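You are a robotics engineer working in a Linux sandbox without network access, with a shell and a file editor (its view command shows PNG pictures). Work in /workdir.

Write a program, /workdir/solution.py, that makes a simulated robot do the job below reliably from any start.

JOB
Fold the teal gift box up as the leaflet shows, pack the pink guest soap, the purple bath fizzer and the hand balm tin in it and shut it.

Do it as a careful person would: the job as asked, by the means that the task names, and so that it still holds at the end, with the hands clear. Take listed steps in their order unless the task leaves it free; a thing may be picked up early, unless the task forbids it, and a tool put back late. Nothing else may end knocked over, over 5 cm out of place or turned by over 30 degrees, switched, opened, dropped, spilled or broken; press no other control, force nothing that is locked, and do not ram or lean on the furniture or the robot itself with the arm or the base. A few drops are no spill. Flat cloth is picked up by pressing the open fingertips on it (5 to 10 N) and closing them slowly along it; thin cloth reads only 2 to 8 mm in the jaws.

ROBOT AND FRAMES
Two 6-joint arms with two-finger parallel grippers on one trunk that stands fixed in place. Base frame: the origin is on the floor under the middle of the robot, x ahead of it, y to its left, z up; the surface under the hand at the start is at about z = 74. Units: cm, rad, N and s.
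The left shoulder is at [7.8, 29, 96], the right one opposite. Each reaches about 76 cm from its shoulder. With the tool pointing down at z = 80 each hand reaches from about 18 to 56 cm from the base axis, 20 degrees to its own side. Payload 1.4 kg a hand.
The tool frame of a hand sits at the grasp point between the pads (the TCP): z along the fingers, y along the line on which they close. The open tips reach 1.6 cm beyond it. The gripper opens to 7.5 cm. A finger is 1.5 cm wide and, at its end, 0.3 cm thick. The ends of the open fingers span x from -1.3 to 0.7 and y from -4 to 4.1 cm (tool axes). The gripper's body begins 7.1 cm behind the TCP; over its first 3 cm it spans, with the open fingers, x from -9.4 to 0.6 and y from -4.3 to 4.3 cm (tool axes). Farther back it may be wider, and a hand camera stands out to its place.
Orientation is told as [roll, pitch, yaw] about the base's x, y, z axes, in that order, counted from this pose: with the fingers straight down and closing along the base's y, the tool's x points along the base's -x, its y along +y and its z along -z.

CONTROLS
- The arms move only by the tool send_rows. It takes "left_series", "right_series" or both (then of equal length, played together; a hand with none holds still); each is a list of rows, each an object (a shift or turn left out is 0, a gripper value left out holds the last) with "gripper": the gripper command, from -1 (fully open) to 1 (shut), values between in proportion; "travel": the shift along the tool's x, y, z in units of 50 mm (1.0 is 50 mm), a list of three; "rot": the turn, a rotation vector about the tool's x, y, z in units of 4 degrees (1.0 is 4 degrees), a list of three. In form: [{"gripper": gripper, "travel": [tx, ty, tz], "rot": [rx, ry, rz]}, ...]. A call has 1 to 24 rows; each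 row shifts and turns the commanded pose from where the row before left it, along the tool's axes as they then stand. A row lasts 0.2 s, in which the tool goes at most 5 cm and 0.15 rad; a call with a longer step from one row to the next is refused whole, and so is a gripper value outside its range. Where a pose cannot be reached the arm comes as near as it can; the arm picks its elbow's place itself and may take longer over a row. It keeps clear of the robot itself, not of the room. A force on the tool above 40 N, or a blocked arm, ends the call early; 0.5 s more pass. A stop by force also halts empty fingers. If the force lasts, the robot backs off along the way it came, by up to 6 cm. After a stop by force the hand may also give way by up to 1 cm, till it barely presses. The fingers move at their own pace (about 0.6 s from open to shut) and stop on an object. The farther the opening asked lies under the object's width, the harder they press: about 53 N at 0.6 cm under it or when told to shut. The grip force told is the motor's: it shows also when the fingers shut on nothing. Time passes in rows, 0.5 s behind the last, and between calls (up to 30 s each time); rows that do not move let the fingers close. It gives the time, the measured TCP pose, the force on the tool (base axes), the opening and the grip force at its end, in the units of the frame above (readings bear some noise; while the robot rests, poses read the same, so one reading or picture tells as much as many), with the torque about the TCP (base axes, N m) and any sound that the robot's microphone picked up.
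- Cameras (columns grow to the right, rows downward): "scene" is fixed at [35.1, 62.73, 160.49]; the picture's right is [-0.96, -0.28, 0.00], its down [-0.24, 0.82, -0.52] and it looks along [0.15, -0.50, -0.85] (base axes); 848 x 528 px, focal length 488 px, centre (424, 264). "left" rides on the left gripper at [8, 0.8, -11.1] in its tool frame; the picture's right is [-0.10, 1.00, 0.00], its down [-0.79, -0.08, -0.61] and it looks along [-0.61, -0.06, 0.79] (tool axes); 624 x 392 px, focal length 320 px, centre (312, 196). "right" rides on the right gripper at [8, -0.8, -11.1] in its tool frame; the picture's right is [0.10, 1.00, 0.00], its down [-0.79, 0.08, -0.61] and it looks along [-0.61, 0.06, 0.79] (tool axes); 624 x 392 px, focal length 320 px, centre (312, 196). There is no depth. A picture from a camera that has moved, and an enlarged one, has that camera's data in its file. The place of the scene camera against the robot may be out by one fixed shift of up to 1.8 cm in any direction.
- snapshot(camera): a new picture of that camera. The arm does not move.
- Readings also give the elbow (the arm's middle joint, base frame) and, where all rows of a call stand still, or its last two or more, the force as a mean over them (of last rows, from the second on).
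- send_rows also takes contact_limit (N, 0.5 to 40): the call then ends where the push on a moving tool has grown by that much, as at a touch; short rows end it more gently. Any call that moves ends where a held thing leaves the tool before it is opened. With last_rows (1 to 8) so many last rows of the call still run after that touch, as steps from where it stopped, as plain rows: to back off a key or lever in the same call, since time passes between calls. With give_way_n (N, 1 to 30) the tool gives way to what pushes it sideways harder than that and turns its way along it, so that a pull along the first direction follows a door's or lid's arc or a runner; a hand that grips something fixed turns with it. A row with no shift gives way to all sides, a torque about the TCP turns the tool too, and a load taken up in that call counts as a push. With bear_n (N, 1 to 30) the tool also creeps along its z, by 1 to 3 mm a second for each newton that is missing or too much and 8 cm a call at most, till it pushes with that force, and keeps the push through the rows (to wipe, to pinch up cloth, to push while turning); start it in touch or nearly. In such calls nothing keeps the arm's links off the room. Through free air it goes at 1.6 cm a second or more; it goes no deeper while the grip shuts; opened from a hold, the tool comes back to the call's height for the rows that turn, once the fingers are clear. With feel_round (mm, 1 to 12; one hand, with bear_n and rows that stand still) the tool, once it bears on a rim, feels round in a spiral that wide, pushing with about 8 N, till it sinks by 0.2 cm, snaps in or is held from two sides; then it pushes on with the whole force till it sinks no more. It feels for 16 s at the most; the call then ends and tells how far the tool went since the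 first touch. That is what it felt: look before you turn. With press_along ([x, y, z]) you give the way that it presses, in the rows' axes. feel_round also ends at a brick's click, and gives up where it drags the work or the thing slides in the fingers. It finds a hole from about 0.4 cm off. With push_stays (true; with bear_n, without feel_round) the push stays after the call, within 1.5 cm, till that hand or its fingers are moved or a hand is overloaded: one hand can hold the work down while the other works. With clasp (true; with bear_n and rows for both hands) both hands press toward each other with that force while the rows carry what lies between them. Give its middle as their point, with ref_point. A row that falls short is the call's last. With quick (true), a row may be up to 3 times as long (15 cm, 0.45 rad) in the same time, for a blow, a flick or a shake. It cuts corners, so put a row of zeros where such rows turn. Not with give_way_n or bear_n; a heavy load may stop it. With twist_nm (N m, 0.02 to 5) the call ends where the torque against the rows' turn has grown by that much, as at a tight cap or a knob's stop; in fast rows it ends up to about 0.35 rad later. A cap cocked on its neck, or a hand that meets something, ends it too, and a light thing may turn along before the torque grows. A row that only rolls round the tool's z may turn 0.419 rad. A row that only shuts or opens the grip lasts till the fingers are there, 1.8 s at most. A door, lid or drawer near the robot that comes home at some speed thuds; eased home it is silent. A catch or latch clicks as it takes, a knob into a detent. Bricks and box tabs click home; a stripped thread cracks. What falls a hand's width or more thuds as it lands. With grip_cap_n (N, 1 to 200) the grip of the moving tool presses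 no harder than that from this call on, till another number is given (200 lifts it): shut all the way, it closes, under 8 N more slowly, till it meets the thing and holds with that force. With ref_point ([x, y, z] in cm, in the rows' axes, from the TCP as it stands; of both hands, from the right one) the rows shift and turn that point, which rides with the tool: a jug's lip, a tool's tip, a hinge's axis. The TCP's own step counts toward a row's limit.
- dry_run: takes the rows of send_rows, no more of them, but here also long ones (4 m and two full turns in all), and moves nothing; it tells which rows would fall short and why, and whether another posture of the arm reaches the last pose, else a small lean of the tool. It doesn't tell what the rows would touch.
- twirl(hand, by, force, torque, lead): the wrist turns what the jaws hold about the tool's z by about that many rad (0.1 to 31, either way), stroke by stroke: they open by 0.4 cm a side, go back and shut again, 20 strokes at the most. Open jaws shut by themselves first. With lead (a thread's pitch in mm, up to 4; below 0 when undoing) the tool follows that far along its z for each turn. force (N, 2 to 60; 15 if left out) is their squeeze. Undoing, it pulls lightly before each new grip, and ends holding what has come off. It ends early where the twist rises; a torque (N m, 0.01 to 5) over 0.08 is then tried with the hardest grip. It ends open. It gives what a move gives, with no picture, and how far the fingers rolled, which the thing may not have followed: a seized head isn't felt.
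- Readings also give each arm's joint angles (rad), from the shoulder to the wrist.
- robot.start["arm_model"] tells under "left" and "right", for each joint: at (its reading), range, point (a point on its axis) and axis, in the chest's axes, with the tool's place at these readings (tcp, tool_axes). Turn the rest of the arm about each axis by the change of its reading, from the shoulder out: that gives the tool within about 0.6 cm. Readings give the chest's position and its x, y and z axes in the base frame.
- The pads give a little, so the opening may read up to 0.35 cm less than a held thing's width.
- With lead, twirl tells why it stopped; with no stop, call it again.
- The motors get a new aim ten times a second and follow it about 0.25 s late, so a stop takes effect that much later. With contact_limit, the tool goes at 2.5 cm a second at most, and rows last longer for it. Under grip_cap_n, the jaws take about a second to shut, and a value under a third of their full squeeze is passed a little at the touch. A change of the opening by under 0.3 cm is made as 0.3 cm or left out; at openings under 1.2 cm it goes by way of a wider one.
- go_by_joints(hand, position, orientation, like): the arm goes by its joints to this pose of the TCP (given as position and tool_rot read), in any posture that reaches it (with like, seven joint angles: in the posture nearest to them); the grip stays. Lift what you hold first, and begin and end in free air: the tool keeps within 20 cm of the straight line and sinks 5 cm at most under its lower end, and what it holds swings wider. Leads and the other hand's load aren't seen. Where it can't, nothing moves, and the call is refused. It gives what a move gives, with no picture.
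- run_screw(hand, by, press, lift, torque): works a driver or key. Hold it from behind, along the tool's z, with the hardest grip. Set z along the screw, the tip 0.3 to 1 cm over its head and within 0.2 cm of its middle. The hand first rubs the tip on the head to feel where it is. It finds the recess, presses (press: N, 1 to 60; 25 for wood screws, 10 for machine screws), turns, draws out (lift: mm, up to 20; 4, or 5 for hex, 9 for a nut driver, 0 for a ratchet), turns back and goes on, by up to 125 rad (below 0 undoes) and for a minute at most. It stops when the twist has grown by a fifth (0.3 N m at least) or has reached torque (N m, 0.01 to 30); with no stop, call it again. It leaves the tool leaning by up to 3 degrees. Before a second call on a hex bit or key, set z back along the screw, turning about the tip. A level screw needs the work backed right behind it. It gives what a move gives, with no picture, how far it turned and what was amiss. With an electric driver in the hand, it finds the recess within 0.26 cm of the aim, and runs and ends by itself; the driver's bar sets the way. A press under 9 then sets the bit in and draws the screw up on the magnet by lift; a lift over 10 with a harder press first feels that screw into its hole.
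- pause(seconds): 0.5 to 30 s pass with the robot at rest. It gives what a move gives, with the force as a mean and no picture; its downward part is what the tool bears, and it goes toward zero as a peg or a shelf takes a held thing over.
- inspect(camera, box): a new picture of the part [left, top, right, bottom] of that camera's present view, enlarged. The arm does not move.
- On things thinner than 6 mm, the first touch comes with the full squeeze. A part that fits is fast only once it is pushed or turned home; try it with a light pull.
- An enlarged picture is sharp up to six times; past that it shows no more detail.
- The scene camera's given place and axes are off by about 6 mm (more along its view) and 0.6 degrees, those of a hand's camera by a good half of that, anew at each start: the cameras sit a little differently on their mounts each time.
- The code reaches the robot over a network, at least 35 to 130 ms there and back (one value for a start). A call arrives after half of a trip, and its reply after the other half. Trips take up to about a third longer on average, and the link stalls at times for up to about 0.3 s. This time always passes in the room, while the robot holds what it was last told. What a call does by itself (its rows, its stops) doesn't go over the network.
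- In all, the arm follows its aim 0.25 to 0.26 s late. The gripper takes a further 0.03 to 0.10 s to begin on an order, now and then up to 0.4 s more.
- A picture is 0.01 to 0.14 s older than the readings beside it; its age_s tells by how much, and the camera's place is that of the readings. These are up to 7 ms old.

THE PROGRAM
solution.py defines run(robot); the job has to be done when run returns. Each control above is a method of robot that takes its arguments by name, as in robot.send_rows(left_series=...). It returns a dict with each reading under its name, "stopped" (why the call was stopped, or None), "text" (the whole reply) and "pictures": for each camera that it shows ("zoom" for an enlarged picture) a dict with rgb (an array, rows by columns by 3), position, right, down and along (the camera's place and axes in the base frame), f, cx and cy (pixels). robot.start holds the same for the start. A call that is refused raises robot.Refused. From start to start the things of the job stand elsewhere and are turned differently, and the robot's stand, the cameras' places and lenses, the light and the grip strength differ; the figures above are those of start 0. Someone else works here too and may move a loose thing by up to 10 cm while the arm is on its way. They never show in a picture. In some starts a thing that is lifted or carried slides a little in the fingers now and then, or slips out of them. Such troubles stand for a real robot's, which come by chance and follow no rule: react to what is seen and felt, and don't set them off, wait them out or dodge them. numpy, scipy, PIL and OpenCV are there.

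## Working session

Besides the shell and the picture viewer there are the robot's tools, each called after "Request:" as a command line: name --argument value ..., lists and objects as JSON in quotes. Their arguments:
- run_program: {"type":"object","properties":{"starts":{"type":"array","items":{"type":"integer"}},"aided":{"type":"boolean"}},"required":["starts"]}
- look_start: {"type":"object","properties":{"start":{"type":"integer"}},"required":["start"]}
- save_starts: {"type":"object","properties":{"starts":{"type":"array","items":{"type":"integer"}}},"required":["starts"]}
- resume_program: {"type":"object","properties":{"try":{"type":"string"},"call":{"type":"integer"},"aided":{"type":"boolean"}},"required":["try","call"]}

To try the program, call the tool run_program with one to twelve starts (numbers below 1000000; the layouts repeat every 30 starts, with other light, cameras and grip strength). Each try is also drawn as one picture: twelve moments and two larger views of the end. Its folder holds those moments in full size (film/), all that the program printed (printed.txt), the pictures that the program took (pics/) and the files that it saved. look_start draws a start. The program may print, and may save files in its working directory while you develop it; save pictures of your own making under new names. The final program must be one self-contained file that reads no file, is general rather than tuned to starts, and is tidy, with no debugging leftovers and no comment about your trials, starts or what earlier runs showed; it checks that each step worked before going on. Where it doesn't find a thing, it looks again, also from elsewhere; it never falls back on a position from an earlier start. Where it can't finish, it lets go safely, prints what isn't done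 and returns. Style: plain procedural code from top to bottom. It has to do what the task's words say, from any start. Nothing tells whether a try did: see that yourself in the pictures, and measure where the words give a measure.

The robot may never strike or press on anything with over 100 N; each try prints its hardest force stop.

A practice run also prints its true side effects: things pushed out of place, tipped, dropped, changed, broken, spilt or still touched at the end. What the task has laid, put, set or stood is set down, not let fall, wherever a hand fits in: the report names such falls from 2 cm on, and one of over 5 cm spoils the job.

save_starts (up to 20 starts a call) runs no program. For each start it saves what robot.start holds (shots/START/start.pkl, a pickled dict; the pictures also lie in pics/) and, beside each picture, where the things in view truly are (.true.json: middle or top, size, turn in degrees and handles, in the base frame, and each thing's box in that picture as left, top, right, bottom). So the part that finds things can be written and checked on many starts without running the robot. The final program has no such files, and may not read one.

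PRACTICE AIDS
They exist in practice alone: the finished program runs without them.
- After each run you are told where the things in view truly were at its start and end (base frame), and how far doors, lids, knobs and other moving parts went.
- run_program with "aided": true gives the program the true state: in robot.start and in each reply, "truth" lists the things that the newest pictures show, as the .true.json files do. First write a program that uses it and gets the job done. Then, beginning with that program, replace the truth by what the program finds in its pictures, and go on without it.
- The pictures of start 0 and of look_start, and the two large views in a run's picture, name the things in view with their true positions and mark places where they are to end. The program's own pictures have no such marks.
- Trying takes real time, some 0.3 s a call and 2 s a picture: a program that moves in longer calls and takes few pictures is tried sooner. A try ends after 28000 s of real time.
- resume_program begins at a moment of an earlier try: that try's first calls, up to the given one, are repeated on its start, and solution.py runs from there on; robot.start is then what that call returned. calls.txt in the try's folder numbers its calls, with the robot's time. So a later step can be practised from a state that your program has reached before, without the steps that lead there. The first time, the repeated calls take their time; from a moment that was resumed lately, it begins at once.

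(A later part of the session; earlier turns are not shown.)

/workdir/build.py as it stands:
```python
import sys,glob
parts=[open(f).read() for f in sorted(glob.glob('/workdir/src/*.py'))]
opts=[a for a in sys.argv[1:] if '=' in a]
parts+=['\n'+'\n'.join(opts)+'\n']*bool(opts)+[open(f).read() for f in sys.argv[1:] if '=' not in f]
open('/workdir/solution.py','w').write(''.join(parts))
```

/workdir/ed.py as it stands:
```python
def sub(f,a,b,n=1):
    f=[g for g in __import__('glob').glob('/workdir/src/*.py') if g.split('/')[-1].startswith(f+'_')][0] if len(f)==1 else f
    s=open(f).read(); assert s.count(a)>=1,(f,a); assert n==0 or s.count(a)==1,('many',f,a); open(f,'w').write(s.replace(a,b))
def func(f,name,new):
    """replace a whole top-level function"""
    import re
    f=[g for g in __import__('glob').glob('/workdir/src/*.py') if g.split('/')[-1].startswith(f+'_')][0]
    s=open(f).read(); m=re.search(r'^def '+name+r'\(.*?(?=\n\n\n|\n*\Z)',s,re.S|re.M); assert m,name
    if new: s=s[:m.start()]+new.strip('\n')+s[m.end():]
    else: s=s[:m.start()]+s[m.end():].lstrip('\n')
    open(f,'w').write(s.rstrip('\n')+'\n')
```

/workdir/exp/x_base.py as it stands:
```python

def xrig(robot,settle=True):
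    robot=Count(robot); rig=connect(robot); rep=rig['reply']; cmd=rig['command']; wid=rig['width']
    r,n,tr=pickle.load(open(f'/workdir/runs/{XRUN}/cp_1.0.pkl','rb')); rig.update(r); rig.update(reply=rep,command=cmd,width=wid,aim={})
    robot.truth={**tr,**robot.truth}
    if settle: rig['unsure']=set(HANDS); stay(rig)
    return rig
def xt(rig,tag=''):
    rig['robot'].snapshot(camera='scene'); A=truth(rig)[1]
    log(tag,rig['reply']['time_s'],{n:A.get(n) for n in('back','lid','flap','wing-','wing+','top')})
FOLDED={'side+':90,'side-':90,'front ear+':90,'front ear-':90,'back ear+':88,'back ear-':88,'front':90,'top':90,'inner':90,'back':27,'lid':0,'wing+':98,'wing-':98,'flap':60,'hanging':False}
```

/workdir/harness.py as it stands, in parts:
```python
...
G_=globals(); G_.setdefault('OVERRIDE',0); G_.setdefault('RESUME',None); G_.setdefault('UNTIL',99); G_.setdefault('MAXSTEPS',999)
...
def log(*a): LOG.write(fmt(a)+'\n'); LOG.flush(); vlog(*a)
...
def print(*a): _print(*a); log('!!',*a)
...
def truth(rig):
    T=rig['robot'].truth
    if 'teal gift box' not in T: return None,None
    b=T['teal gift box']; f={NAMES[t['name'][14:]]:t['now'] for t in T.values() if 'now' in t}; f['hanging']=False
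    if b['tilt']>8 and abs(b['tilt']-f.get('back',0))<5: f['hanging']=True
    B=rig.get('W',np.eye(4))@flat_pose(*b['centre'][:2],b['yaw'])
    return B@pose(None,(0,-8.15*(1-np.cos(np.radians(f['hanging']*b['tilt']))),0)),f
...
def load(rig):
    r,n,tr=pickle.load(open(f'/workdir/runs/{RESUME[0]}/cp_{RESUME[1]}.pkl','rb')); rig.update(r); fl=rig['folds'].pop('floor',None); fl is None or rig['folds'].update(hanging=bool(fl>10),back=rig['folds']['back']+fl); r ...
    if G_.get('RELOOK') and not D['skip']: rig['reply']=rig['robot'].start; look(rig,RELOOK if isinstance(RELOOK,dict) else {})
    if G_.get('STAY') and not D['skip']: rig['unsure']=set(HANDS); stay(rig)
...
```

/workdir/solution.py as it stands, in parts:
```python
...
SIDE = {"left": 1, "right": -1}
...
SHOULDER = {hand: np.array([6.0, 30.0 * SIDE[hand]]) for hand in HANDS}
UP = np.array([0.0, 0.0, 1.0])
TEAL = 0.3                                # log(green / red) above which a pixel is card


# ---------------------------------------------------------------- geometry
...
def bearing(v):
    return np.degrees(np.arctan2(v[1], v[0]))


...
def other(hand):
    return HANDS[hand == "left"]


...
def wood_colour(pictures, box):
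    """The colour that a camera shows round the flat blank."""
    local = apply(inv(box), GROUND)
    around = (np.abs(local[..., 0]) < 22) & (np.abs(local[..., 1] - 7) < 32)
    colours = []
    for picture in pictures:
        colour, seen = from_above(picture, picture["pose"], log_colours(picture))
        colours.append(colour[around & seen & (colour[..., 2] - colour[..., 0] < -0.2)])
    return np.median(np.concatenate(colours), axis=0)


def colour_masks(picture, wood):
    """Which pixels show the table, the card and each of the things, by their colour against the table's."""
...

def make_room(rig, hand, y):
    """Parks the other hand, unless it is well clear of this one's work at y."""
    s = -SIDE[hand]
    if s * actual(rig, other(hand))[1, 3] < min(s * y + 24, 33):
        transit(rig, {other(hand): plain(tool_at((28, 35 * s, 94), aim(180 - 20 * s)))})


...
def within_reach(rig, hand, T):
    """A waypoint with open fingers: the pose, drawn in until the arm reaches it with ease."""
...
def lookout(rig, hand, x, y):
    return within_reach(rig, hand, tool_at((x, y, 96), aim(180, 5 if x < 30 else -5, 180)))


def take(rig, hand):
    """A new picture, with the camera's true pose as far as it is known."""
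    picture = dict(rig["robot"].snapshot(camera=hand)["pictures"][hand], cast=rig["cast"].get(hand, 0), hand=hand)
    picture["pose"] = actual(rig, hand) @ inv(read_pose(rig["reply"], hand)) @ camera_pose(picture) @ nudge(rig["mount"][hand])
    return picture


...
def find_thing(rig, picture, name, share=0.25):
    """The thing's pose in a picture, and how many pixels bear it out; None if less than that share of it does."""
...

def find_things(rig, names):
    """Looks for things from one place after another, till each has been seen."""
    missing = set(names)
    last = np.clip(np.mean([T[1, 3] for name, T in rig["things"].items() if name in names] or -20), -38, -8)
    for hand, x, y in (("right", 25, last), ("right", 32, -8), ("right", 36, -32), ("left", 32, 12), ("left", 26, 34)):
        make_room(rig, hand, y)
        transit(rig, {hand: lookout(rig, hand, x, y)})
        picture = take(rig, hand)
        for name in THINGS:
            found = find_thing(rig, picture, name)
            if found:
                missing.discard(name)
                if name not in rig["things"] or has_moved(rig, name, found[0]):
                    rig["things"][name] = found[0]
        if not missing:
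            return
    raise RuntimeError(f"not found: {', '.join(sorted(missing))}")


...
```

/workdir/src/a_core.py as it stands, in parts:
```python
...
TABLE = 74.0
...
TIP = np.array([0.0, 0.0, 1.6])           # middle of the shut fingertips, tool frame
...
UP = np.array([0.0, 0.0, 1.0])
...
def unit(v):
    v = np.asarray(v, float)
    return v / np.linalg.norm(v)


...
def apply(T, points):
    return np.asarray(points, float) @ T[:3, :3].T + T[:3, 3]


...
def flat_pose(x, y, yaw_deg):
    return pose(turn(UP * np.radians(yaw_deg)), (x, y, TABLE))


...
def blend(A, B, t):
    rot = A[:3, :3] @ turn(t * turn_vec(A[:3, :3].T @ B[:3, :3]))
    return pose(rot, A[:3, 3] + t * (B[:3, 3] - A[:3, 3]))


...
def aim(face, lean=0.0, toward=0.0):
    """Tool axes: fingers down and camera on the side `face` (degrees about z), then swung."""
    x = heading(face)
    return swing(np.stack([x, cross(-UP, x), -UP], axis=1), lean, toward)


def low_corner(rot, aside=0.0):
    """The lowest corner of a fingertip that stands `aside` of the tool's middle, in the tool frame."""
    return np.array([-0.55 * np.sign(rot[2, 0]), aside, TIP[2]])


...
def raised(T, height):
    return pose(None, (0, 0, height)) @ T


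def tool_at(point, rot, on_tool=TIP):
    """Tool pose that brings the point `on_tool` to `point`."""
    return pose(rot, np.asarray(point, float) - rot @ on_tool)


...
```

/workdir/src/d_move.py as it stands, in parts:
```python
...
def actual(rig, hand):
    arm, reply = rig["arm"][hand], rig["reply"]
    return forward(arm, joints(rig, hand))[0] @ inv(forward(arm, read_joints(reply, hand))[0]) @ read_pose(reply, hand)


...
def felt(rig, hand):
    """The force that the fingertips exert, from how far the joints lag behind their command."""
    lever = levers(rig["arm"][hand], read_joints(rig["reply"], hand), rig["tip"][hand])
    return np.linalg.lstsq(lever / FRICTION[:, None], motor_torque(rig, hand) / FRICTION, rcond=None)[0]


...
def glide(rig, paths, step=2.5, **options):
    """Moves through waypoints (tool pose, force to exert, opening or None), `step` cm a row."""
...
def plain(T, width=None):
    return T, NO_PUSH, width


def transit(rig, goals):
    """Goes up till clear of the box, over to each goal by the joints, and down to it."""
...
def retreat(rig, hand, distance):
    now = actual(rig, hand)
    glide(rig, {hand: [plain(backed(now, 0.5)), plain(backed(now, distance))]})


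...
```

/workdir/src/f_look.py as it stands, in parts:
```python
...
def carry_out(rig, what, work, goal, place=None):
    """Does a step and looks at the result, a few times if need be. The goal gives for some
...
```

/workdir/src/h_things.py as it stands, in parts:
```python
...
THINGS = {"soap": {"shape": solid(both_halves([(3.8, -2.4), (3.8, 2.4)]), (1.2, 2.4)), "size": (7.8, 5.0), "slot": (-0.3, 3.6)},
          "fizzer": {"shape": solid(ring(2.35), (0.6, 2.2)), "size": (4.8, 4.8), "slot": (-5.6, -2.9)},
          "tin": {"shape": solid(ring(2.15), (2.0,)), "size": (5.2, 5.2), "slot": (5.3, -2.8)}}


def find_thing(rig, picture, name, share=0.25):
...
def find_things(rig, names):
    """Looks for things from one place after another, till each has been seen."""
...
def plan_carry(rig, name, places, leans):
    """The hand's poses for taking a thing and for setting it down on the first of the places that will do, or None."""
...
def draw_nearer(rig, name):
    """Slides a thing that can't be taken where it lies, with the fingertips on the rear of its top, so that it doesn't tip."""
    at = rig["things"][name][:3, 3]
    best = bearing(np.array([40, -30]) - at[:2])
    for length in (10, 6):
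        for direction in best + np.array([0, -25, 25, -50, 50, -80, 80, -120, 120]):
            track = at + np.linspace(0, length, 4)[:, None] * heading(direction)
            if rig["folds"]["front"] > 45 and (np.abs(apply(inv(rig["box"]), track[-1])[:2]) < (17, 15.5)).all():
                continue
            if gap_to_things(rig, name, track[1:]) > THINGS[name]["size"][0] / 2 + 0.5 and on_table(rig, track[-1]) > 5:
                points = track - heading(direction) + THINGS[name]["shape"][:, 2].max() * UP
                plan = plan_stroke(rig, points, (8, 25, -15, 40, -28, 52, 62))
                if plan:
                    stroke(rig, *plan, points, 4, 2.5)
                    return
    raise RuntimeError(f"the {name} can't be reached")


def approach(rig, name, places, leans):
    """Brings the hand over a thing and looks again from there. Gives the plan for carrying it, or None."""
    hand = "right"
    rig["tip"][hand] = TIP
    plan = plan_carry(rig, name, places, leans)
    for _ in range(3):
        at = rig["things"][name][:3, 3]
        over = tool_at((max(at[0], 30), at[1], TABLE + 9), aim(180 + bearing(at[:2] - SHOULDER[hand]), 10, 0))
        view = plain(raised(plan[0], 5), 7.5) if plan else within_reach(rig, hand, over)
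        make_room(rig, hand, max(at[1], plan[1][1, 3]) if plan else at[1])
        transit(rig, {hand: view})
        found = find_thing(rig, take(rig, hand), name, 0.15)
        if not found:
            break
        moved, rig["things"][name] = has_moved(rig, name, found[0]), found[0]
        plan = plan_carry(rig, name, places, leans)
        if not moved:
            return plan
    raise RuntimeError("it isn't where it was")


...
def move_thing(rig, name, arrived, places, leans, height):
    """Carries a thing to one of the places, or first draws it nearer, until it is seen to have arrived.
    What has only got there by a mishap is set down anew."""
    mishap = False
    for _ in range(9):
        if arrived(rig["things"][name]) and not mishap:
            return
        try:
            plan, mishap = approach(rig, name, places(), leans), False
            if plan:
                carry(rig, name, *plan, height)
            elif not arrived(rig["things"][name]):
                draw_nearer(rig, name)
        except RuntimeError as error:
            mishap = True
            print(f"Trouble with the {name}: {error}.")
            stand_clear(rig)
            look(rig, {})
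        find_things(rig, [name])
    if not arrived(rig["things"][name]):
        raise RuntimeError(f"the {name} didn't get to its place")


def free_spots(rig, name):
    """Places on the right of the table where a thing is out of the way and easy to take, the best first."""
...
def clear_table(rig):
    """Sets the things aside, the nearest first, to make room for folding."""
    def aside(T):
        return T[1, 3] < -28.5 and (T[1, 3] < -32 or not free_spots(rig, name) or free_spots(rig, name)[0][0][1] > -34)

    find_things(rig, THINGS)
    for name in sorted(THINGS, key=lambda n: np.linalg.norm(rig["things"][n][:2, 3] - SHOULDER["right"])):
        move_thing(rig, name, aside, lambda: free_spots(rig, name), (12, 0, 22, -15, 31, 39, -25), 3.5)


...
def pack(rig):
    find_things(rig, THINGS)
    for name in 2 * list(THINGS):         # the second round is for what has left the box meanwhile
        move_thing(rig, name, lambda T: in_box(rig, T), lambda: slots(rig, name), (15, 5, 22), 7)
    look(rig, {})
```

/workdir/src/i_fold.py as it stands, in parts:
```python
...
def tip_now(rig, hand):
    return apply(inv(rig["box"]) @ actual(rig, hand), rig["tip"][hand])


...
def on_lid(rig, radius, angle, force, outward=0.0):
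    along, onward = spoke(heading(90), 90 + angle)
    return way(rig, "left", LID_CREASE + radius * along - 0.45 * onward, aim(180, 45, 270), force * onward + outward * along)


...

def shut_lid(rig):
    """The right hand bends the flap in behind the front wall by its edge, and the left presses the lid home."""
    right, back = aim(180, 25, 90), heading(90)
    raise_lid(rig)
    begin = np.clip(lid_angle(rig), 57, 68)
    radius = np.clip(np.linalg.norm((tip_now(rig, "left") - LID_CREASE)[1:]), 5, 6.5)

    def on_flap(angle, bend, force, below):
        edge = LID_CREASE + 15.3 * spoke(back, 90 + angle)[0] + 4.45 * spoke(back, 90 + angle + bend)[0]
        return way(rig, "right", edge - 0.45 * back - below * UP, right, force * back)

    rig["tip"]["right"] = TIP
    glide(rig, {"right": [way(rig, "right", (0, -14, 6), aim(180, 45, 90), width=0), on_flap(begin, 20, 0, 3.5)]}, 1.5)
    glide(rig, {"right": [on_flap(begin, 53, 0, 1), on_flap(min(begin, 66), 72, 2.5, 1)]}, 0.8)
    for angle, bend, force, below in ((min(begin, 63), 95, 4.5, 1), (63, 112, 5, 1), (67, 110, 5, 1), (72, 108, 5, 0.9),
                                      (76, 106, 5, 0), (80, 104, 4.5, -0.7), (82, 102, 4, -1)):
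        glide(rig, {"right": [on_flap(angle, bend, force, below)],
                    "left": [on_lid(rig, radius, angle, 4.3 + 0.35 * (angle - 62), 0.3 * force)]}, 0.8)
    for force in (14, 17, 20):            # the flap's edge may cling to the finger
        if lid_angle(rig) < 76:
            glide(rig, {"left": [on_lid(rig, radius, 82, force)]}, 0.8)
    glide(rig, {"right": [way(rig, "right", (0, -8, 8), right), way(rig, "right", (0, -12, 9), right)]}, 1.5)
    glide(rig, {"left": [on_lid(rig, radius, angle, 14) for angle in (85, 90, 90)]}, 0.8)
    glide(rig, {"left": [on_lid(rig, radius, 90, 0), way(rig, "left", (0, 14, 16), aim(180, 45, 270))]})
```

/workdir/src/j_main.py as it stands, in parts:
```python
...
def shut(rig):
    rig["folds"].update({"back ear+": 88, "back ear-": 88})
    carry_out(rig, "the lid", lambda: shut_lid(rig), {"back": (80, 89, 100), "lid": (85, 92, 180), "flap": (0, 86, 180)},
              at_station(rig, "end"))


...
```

```bash
cd /workdir; grep -h "lid=[0-9]*/\(8[0-9]\|9[0-9]\)" runs/0[6-9]*/log.txt | sed 's/.*back=/back=/; s/ flap.*//' | tr '\n' ';'; echo; cat runs/107_*/log.txt | grep ^box | cut -c1-150; grep -n -A8 "^def way\|^def tip_now\|^def set_tray_down" src/i_fold.py | cut -d- -f2- ; grep -n "^LID_CREASE" src/*.py
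```

```text
back=88/88 lid=92/95;back=87/88 lid=92/92;back=90/88 lid=92/94;back=86/88 lid=93/93;back=90/88 lid=92/95;back=91/88 lid=92/94;back=89/88 lid=92/94;back=90/88 lid=92/95;back=88/88 lid=92/94;back=87/88 lid=92/94;back=89/88 lid=110/95;back=88/88 lid=92/93;back=90/88 lid=92/94;back=89/88 lid=92/94;back=85/88;back=90/88 lid=92/93;back=88/88;back=86/88;back=87/88;back=87/88;back=88/88 lid=92/94;back=89/88 lid=92/92;back=91/88 lid=92/94;back=88/88 lid=92/94;back=88/88 lid=92/95;back=91/88 lid=92/95;back=92/88 lid=92/95;back=85/88 lid=116/95;back=89/88 lid=108/95;back=87/88;back=89/88 lid=92/94;back=90/88 lid=90/94;back=86/88;back=88/88 lid=92/94;back=89/88 lid=92/95;back=87/88 lid=92/95;back=92/88 lid=88/95;back=88/88 lid=92/94;back=87/88 lid=92/94;back=87/88 lid=92/94;back=87/88 lid=92/95;back=89/88 lid=94/95;back=87/88 lid=92/95;back=88/88 lid=92/93;back=89/88 lid=92/94;back=91/88 lid=92/94;back=88/88 lid=92/94;back=91/88 lid=89/94;
box [48.1 12.2] 18 off [0. 0.4 0.4] edge 20.8 -5.5 dq [-1. 0.3 -0.3 0.8 -0.5 1.4] [-0.8 0.2 0.2 -0.4 -2.6 -0.7] misfit 1.7 14 [-5.5 20.8 32.1] [84.5 -
box [40.6 22.5] 12 off [-0. 1.2 1.8] edge 23.8 5.0 dq [-2.9 0.3 -0.4 1.6 -1.6 0.3] [1.2 0.3 0.3 -3.8 -0.2 1.7] misfit 4.7 14 [5. 23.8 82.] [95. -52.8 
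box [53.6 13.7] 10 off [1. 0.2 0.3] edge 25.8 -2.0 dq [0.4 0.1 -0.7 -1.2 1.6 -1.5] [0.3 0.2 -0.3 -1.7 1.8 2.3] misfit 2.2 13 [-2. 25.8 76.4] [88. -59.
5:def way(rig, hand, point, rot, push=NO_PUSH, width=None, tip=None):
    """A waypoint from the fingertip's place, the tool's axes and the force in the box frame."""
    return rig["box"] @ tool_at(point, rot, rig["tip"][hand] if tip is None else tip), rig["box"][:3, :3] @ push, width


10:def tip_now(rig, hand):
    return apply(inv(rig["box"]) @ actual(rig, hand), rig["tip"][hand])


def spoke(out, angle):
    """Direction of a panel that has turned up from the direction `out`, and the direction in which it turns on."""
    c, s = heading(angle)[:2]
    return out * c + UP * s, UP * c - out * s

-
343:def set_tray_down(rig):
    """Rocks the hanging tray back onto its floor, which lifts the lid."""
    hand = "right"
    held = pinch_side(rig, hand, -1, 2, 35)
    glide(rig, {hand: [plain(rig["box"] @ hinge("back", a) @ held) for a in np.linspace(0, rig["folds"]["back"], 5)]}, 2)
    let_go(rig, hand)


def lid_angle(rig):
src/b_model.py:46:LID_CREASE = np.array([0, 8.15, 5.43])    # with the back wall upright
```

```bash
cd /workdir; cat > /tmp/e.py <<'E'
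from ed import *
sub('i','''def shut_lid(rig):
    """The right hand bends the flap in behind the front wall by its edge, and the left presses the lid home."""''','''def tuck_flap(rig):
    """The right hand bends the flap in behind the front wall by its edge, while the left presses the lid down."""''')
sub('i','''    glide(rig, {"left": [on_lid(rig, radius, 90, 0), way(rig, "left", (0, 14, 16), aim(180, 45, 270))]})
''','''

def shut_lid(rig):
    """With the flap tucked in, the right hand presses the lid home near its front edge and feels how low it gets."""
    rot, spot = aim(180, 25, 90), np.array([0, -4.3, 5.2])
    if rig["folds"]["lid"] < 80:
        tuck_flap(rig)
    rig["tip"]["right"] = TIP
    transit(rig, {"right": way(rig, "right", spot + 5 * UP, rot, width=0)})
    glide(rig, {"right": [way(rig, "right", spot, rot, -force * UP) for force in (0, 12, 12)]}, 0.8)
    height = tip_now(rig, "right")[2]
    for hand in ("right", "left"):
        if actual(rig, hand)[2, 3] < TABLE + 12:
            retreat(rig, hand, 12)
    if height > spot[2] + 1:
        raise RuntimeError("it didn't go home")
''')
sub('h','''def approach(rig, name, places, leans):
    """Brings the hand over a thing and looks again from there. Gives the plan for carrying it, or None."""
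    hand = "right"
    rig["tip"][hand] = TIP
    plan = plan_carry(rig, name, places, leans)
''','''def approach(rig, name, make_plan):
    """Brings the hand over a thing and looks again from there. Gives the plan for carrying it, or None."""
    hand = "right"
    rig["tip"][hand] = TIP
    plan = make_plan()
''')
sub('h','''        plan = plan_carry(rig, name, places, leans)
        if not moved:''','''        plan = make_plan()
        if not moved:''')
sub('h','''    """Carries a thing to one of the places, or first draws it nearer, until it is seen to have arrived.
    What has only got there by a mishap is set down anew."""
    mishap = False
''','''    """Carries a thing to one of the places, if need be by way of a handier one, until it is seen to have arrived.
    What has only got there by a mishap is set down anew."""
    def make_plan():
        plan = plan_carry(rig, name, places(), leans)
        return plan if plan or arrived(rig["things"][name]) else plan_carry(rig, name, free_spots(rig, name)[:8], LEANS)

    mishap = False
''')
sub('h','approach(rig, name, places(), leans), False','approach(rig, name, make_plan), False')
sub('h','lambda: free_spots(rig, name), (12, 0, 22, -15, 31, 39, -25), 3.5)','lambda: free_spots(rig, name), LEANS, 3.5)')
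sub('h','''"slot": (5.3, -2.8)}}
''','''"slot": (5.3, -2.8)}}
LEANS = (12, 0, 22, -15, 31, 39, -25)     # of the hand in taking a thing off the table, the best first
''')
E
PYTHONPATH=. python3 /tmp/e.py
cat > exp/x_lid.py <<'E'

def run(robot):
    rig=xrig(robot); rig['box']=rig['W']@flat_pose(40.6,-7.4,1); rig['folds']=dict(FOLDED)
    G_['tuck_flap']=lambda rig: None
    carry_out(rig, "the lid", lambda: shut_lid(rig), {"back": (80, 89, 100), "lid": (85, 92, 180), "flap": (0, 86, 180)})
E
cat > exp/x_stroke2.py <<'E'

def run(robot):
    rig=xrig(robot); rig['box']=rig['W']@flat_pose(41,-6.1,3); rig['folds']=dict(FOLDED)
    find_things(rig,THINGS); approach(rig,'soap',lambda: None)
    def slow(rig, hand, rot, points, press, drag):
        tip = rig["tip"][hand] = low_corner(rot)
        log(hand,rot[:,0],rot[:,2],points[0],points[-1])
        poses = [tool_at(p, rot, tip) for p in points]
        transit(rig, {hand: plain(raised(poses[0], 2), 0)})
        way=[plain(raised(poses[0], z)) for z in (1, 0)] + [(poses[0], -press * UP, None)]
        d=unit(points[-1]-points[0])
        way+=[(blend(poses[0],poses[-1],t),min(1,3*t)*drag*d-press*UP,None) for t in (.1,.2,.3,.5)]
        for w in way:
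            glide(rig,{hand:[w]},1.1)
            t=rig['robot'].truth['pink guest soap']
            log('tip',apply(actual(rig,hand),tip),'F',felt(rig,hand),'soap',apply(rig['W'],t['centre']),t['yaw'],t['tilt'])
    old=G_['stroke']; G_['stroke']=slow
    draw_nearer(rig,'soap'); G_['stroke']=old
    pack(rig); shut(rig)
E
python3 build.py "XRUN='107_start250'" harness.py exp/x_base.py exp/x_lid.py; grep -n snapshot runs/101_start249/calls.txt | tail -20 | head -5 | tr '\n' ' '
```

```text
357:357 792.9 s snapshot 363:363 806.7 s snapshot 364:364 806.8 s snapshot 366:366 810.9 s snapshot 368:368 813.8 s snapshot 
```

Request:
resume_program --try "101_start250" --call 454 --aided true

```text
start 250: the program ran to its end; ended at 992 s after 9 calls; force stops 0; side effects: none; picture: runs/109_start250/film.png
truly, at the start (base frame, cm): teal gift box middle [40.6, 21.3, 74.1], turned 10.0 degrees; pink guest soap middle [43.9, -3.6, 75.2], turned 65.0 degrees; teal gift box inside top [40.6, 21.5, 74.3], turned 10.0 degrees; purple bath fizzer middle [33.0, -14.0, 75.1], turned -59.0 degrees; hand balm tin middle [49.2, -19.0, 75.0], turned 65.0 degrees; teal gift box left side middle [28.5, 19.2, 74.1], turned to 0.0 degrees (shut 90.0, open 0.0); teal gift box left front ear middle [30.4, 8.6, 74.1], turned to -0.0 degrees (shut 90.0, open 0.0); teal gift box front wall middle [42.5, 10.7, 74.1], turned to -0.0 degrees (shut 90.0, open 0.0); teal gift box left back ear middle [26.7, 29.8, 74.1], turned to 0.0 degrees (shut 90.0, open 0.0); teal gift box wall top middle [43.0, 7.7, 74.1], turned to -0.0 degrees (shut 90.0, open 0.0); teal gift box inner wall middle [43.5, 4.8, 74.1], turned to -0.0 degrees (shut 90.0, open 0.0); teal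 gift box back wall middle [38.8, 32.0, 74.1], turned to -0.0 degrees (shut 90.0, open 0.0); teal gift box right side middle [52.8, 23.5, 74.1], turned to 0.0 degrees (shut 90.0, open 0.0); teal gift box left lid wing middle [25.9, 40.6, 74.1], turned to 0.0 degrees (shut 90.0, open 0.0); teal gift box right front ear middle [54.6, 12.9, 74.1], turned to -0.0 degrees (shut 90.0, open 0.0); teal gift box lid middle [37.0, 42.2, 74.1], turned to 0.0 degrees (shut 90.0, open 0.0)
truly, at the end (base frame, cm): teal gift box left lid wing middle [31.7, -7.1, 77.1], turned to 99.1 degrees (shut 90.0, open 0.0); teal gift box left side middle [30.9, -7.6, 76.8], turned to 89.7 degrees (shut 90.0, open 0.0); teal gift box lid middle [40.5, -6.8, 79.1], turned to 94.4 degrees (shut 90.0, open 0.0); teal gift box left back ear middle [33.7, 0.3, 76.8], turned to 89.5 degrees (shut 90.0, open 0.0); teal gift box wall top middle [40.7, -15.3, 79.4], turned to 93.7 degrees (shut 90.0, open 0.0); teal gift box inner wall middle [40.6, -14.9, 76.8], turned to 85.5 degrees (shut 90.0, open 0.0); teal gift box lid flap middle [40.6, -14.5, 76.6], turned to 85.5 degrees (shut 90.0, open 0.0); teal gift box front wall middle [40.7, -15.6, 76.8], turned to 89.5 degrees (shut 90.0, open 0.0); teal gift box back wall middle [40.4, 0.8, 76.8], turned to 88.1 degrees (shut 90.0, open 0.0); teal gift box right side middle [50.2, -7.3, 76.8], turned to 89.7 degrees (shut 90.0, open 0.0)
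truly, parts that move: teal gift box left side turns from 90 (shut) to 0 (open) degrees: 0 at the start, 0 to 89.7 on the way, 89.7 at the end; teal gift box left front ear turns from 90 (shut) to 0 (open) degrees: -0 at the start, -0 to -0 on the way, -0 at the end; teal gift box front wall turns from 90 (shut) to 0 (open) degrees: -0 at the start, -0 to 89.5 on the way, 89.5 at the end; teal gift box left back ear turns from 90 (shut) to 0 (open) degrees: 0 at the start, 0 to 89.5 on the way, 89.5 at the end; teal gift box wall top turns from 90 (shut) to 0 (open) degrees: -0 at the start, -0 to 93.8 on the way, 93.7 at the end; teal gift box inner wall turns from 90 (shut) to 0 (open) degrees: -0 at the start, -0 to 85.5 on the way, 85.5 at the end; teal gift box back wall turns from 90 (shut) to 0 (open) degrees: -0 at the start, -0 to 88.2 on the way, 88.1 at the end; teal gift box right side turns from 90 (shut) to 0 (open) degrees: 0 at the start, 0 to 89.7 on the way, 89.7 at the end
```

```bash
cd /workdir; cat $(ls -d runs/* | tail -1)/steps.txt | cut -c1-150; python3 build.py "XRUN='107_start249'" harness.py exp/x_base.py exp/x_stroke2.py
```

```text
CP 0.1 call 2 t979 the lid
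 985 shut_lid:7 R[-0.3 -4.8 4.7] F[-0.8 0.1 -11.1] box[0.5 28.7] 9 t0 side-=90 front=90 top=94 inner=86 back=88 lid=94 flap=85
 987 retreat:2 R[-0.2 -9.8 15.3] F[-0.2 -0.1 0.4] box[0.5 28.7] 9 t0 
 989 retreat:2 L[-0. 11.1 14.9] F[0.2 -0.7 -0.3] box[0.5 28.7] 9 t0 
 look9 [41.3 -6.6] 3 ag0.90 err[-5.3 -28.6] -9.2 fe-=90/-0 back=89/88 fe+=90/-0 lid=92/94 be+=88/0 wing+=98/0 flap=86/86
```

Request:
resume_program --try "101_start249" --call 364 --aided true

```text
start 249: the program ran to its end; ended at 947 s after 81 calls; force stops 0; side effects: none; picture: runs/110_start249/film.png
truly, at the start (base frame, cm): teal gift box middle [48.1, 11.8, 74.1], turned 18.0 degrees; pink guest soap middle [27.8, -25.7, 75.2], turned 158.0 degrees; teal gift box inside top [48.0, 12.0, 74.3], turned 18.0 degrees; purple bath fizzer middle [37.7, -14.0, 75.1], turned -139.0 degrees; hand balm tin middle [62.2, -19.1, 75.0], turned -160.0 degrees; teal gift box left side middle [36.4, 8.0, 74.1], turned to 0.0 degrees (shut 90.0, open 0.0); teal gift box left back ear middle [33.1, 18.2, 74.1], turned to 0.0 degrees (shut 90.0, open 0.0); teal gift box left front ear middle [39.7, -2.2, 74.1], turned to -0.0 degrees (shut 90.0, open 0.0); teal gift box left lid wing middle [30.8, 28.8, 74.1], turned to 0.0 degrees (shut 90.0, open 0.0); teal gift box back wall middle [44.7, 22.1, 74.1], turned to -0.0 degrees (shut 90.0, open 0.0); teal gift box lid middle [41.6, 31.9, 74.1], turned to 0.0 degrees (shut 90.0, open 0.0); teal gift box front wall middle [51.4, 1.5, 74.1], turned to -0.0 degrees (shut 90.0, open 0.0); teal gift box wall top middle [52.4, -1.3, 74.1], turned to -0.0 degrees (shut 90.0, open 0.0); teal gift box inner wall middle [53.3, -4.1, 74.1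], turned to -0.0 degrees (shut 90.0, open 0.0); teal gift box right back ear middle [56.5, 25.9, 74.1], turned to 0.0 degrees (shut 90.0, open 0.0); teal gift box right side middle [59.8, 15.6, 74.1], turned to 0.0 degrees (shut 90.0, open 0.0)
truly, at the end (base frame, cm): teal gift box left lid wing middle [32.1, -6.5, 77.1], turned to 98.4 degrees (shut 90.0, open 0.0); teal gift box left side middle [31.4, -7.0, 76.8], turned to 89.7 degrees (shut 90.0, open 0.0); teal gift box lid middle [41.0, -5.8, 79.1], turned to 94.6 degrees (shut 90.0, open 0.0); teal gift box left back ear middle [33.9, 1.0, 76.8], turned to 89.5 degrees (shut 90.0, open 0.0); teal gift box wall top middle [41.4, -14.4, 79.5], turned to 89.2 degrees (shut 90.0, open 0.0); teal gift box inner wall middle [41.4, -14.0, 76.9], turned to 90.0 degrees (shut 90.0, open 0.0); teal gift box lid flap middle [41.4, -13.6, 76.6], turned to 85.2 degrees (shut 90.0, open 0.0); teal gift box front wall middle [41.5, -14.7, 76.8], turned to 89.5 degrees (shut 90.0, open 0.0); teal gift box back wall middle [40.6, 1.7, 76.8], turned to 87.8 degrees (shut 90.0, open 0.0); teal gift box right side middle [50.7, -6.1, 76.8], turned to 90.0 degrees (shut 90.0, open 0.0)
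truly, parts that move: teal gift box left side turns from 90 (shut) to 0 (open) degrees: 0 at the start, 0 to 161.6 on the way, 89.7 at the end; teal gift box left back ear turns from 90 (shut) to 0 (open) degrees: 0 at the start, -78.9 to 156 on the way, 89.5 at the end; teal gift box left front ear turns from 90 (shut) to 0 (open) degrees: -0 at the start, -78.9 to 147.6 on the way, 89.6 at the end; teal gift box left lid wing turns from 90 (shut) to 0 (open) degrees: 0 at the start, 0 to 172 on the way, 98.4 at the end; teal gift box back wall turns from 90 (shut) to 0 (open) degrees: -0 at the start, -1.2 to 90.5 on the way, 87.8 at the end; teal gift box lid turns from 90 (shut) to 0 (open) degrees: 0 at the start, -1.2 to 94.7 on the way, 94.6 at the end; teal gift box front wall turns from 90 (shut) to 0 (open) degrees: -0 at the start, -0.6 to 90.5 on the way, 89.5 at the end; teal gift box wall top turns from 90 (shut) to 0 (open) degrees: -0 at the start, -0.1 to 97.6 on the way, 89.2 at the end
```

```bash
cd /workdir; r=$(ls -d runs/* | tail -1); cat $r/log.txt | cut -c1-130; grep "shut_lid" $r/steps.txt | cut -c1-120
```

```text
 thing8 soap (array([28.1, -38.8]), 0, 6348) err [-0.9 -0.1 -0.4]
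right [-0.2 -1. -0.] [0.1 -0. -1.] [27.3 -39.4 76.4] [35.3 -33.5 76.4]
tip [27.3 -39.4 77.5] F [-0.1 -0.1 -0.1] soap [29. -38.7 75.2] 180.0 0
tip [27.2 -39.4 76.5] F [-0.1 -0.1 0.2] soap [29. -38.7 75.2] 180.0 0
tip [26.9 -39.4 76.2] F [-0.4 0.6 -0.5] soap [29. -38.7 75.2] 180.0 0
tip [27.5 -39. 76.2] F [0.3 1.8 0.] soap [29.5 -38.5 75.2] 179.0 0
tip [28.7 -38.2 76.2] F [0.8 1.5 -1.7] soap [30.6 -37.7 75.2] 180.0 0
tip [30.1 -37.3 76.2] F [0.5 1.4 -0.3] soap [31.8 -36.9 75.2] 179.0 0
tip [32.4 -35.7 76.3] F [0.5 0.5 -2.2] soap [32. -36.8 75.2] 179.0 0
CP 6.0 call 17 t831 pack
 thing19 soap (array([30.9, -37.]), -1, 2082) err [-1.1 -0.2 -0.4]
 thing19 fizzer (array([45. , -37.9]), 0, 644) err [-1.3 -0.2 -0.]
 thing19 tin (array([52.7, -37.9]), 0, 443) err [-1.3 -0.3 -0.]
 thing21 soap (array([31.2, -37.]), -1, 8192) err [-0.9 -0.2 -0.4]
 thing31 fizzer (array([45.5, -37.9]), 0, 4525) err [-0.8 -0.2 -0.]
 thing41 tin (array([53.5, -38.]), 0, 4706) err [-0.5 -0.3 -0.]
 look52 [41.1 -6.2] 3 ag0.96 err[-0.1 -0.3] -0.3
CP 7.0 call 52 t899 shut
CP 7.1 call 52 t899 the lid
 look81 [41.1 -6.3] 3 ag0.97 err[-0.2 -0.1] -0.5 back=90/88 lid=92/95 flap=58/85
 940 shut_lid:7 R[-0.1 -4.4 4.9] F[0.2 -0.3 -11.1] box[0.2 -0.1] 0 t0 
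```

```bash
cd /workdir; cat > /tmp/e.py <<'E'
from ed import *
sub('h','''THINGS[name]["shape"][:, 2].max() * UP
''','''(THINGS[name]["shape"][:, 2].max() - 0.5) * UP
''')
E
PYTHONPATH=. python3 /tmp/e.py
python3 - <<'E'
import cv2,numpy as np,pickle
r=pickle.load(open('/workdir/runs/107_start251/cp_1.0.pkl','rb'))[0]; print({h:np.exp(w)-6 for h,w in r['wood'].items()},r['cast'])
ims=[cv2.resize(cv2.imread(f'/workdir/shots/251/pics/000_{c}.png'),(468,294),interpolation=cv2.INTER_AREA) for c in('scene','left','right')]
cv2.imwrite('/tmp/m1.png',np.hstack(ims))
E
```

```text
{'left': array([203.48552 , 175.38184 , 123.740555], dtype=float32), 'right': array([104.830826,  96.26108 ,  78.68465 ], dtype=float32)} {'left': np.float32(-0.00666517), 'right': np.float32(-0.01675111)}
```

View /tmp/m1.png

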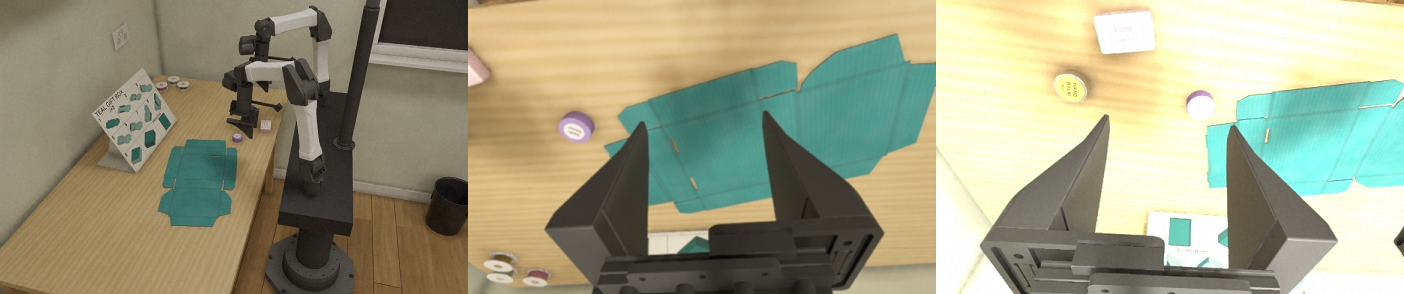

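```bash
cd /workdir; python3 build.py; cat > /tmp/glare.py <<'E'
import sys; sys.path.insert(0,'/workdir')
import solution as S,pickle,glob,json,cv2,numpy as np
r='/workdir/runs/101_start251/pics/'
wood=np.log(np.array([254,250,205.])+6); ims=[]
for n in(192,196,202,204,206,208):
    rgb=cv2.imread(r+f'{n}_right.png')[...,::-1].copy(); p={'rgb':rgb}
    m=S.colour_masks(p,wood); out=np.zeros_like(rgb)
    for k,c in(('table',(60,60,60)),('card',(120,120,0)),('soap',(180,150,255)),('fizzer',(255,0,150)),('tin',(0,255,255))): out[m[k]]=c
    out[(rgb>243).all(-1)]=255
    ims.append(cv2.resize(out,(390,245),interpolation=cv2.INTER_AREA))
    if n==206: print(rgb[200,300],rgb[96,80],rgb[90,110],rgb[96,130],rgb[20,190],rgb[150,150])
cv2.imwrite('/tmp/m1.png',np.vstack([np.hstack(ims[:3]),np.hstack(ims[3:])]))
E
python3 /tmp/glare.py
```

```text
[255 255 208] [255 255 191] [255 255 242] [247 211 152] [255 255 254] [255 255 208]
```

View /tmp/m1.png

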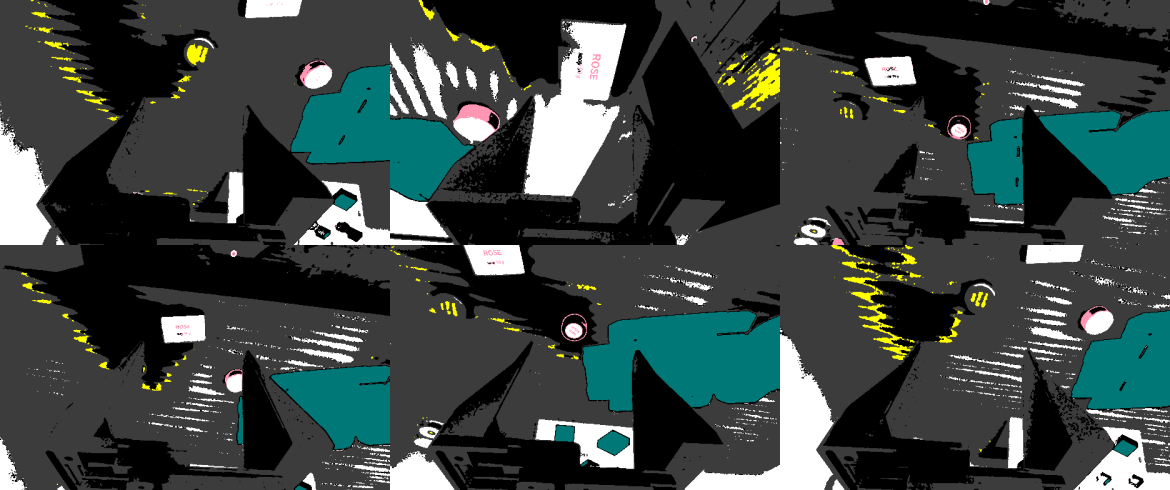

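```bash
cd /workdir; grep -n -A12 "^def within_reach" src/*.py | cut -d- -f3-; grep -n -A5 "^def lookout" src/*.py | cut -d- -f3-; grep -n "^HOME" src/*.py; cat > /tmp/e.py <<'E'
from ed import *
sub('c','''(colour[..., 2] - colour[..., 0] < -0.2)])''','''((colour[..., 2] - colour[..., 0] < -0.2) | (colour[..., 1] > GLARE))])''')
sub('a','''above which a pixel is card
''','''above which a pixel is card
GLARE = np.log(245)                       # log(green) above which a pixel is washed out
''')
sub('h','''def find_things(rig, names):''','''def look_from(rig, hand, x, y):
    """A picture from above a place; if this hand's camera washes the colours out, from as near as the other's gets."""
    if rig["wood"][hand][1] > GLARE:
        hand, y = other(hand), SIDE[hand] * min(SIDE[hand] * y, 11)
    make_room(rig, hand, y)
    transit(rig, {hand: lookout(rig, hand, x, y)})
    return take(rig, hand)


def find_things(rig, names):''')
sub('h','''        make_room(rig, hand, y)
        transit(rig, {hand: lookout(rig, hand, x, y)})
        picture = take(rig, hand)
        for name in THINGS:''','''        picture = look_from(rig, hand, x, y)
        for name in THINGS:''')
sub('h','''def approach(rig, name, make_plan):
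    """Brings the hand over a thing and looks again from there. Gives the plan for carrying it, or None."""
    hand = "right"
    rig["tip"][hand] = TIP
    plan = make_plan()
    for _ in range(3):
        at = rig["things"][name][:3, 3]
        over = tool_at((max(at[0], 30), at[1], TABLE + 9), aim(180 + bearing(at[:2] - SHOULDER[hand]), 10, 0))
        view = plain(raised(plan[0], 5), 7.5) if plan else within_reach(rig, hand, over)
        make_room(rig, hand, max(at[1], plan[1][1, 3]) if plan else at[1])
        transit(rig, {hand: view})
        found = find_thing(rig, take(rig, hand), name, 0.15)
''','''def close_view(rig, at, plan):
    """A picture of the thing at a place, if possible from just over the pose in which it is to be taken."""
    hand = "right"
    if rig["wood"][hand][1] > GLARE:
        return look_from(rig, hand, max(at[0] - 8, 34), at[1])
    over = tool_at((max(at[0], 30), at[1], TABLE + 9), aim(180 + bearing(at[:2] - SHOULDER[hand]), 10, 0))
    make_room(rig, hand, max(at[1], plan[1][1, 3]) if plan else at[1])
    transit(rig, {hand: plain(raised(plan[0], 5), 7.5) if plan else within_reach(rig, hand, over)})
    return take(rig, hand)


def approach(rig, name, make_plan):
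    """Looks at a thing from near by till it is seen where it was expected. Gives the plan for carrying it, or None."""
    rig["tip"]["right"] = TIP
    plan = make_plan()
    for _ in range(3):
        found = find_thing(rig, close_view(rig, rig["things"][name][:3, 3], plan), name, 0.15)
''')
E
PYTHONPATH=. python3 /tmp/e.py; python3 build.py harness.py; python3 -c "import ast;ast.parse(open('solution.py').read())"
```

```text
src/e_cal.py:10:def within_reach(rig, hand, T):
    """A waypoint with open fingers: the pose, drawn in until the arm reaches it with ease."""
    T = T.copy()
    for _ in range(16):
        if reaches(rig, hand, T):
            break
        T[:3, 3] += 2 * unit((24, 24 * SIDE[hand], 86) - T[:3, 3])
    return plain(T, 7.5)


def lookout(rig, hand, x, y):
    return within_reach(rig, hand, tool_at((x, y, 96), aim(180, 5 if x < 30 else -5, 180)))

src/e_cal.py:20:def lookout(rig, hand, x, y):
    return within_reach(rig, hand, tool_at((x, y, 96), aim(180, 5 if x < 30 else -5, 180)))


def take(rig, hand):
    """A new picture, with the camera's true pose as far as it is known."""
src/e_cal.py:7:HOME = {"left": (26, 22), "right": (26, -8)}              # where the hands look at the box from
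```

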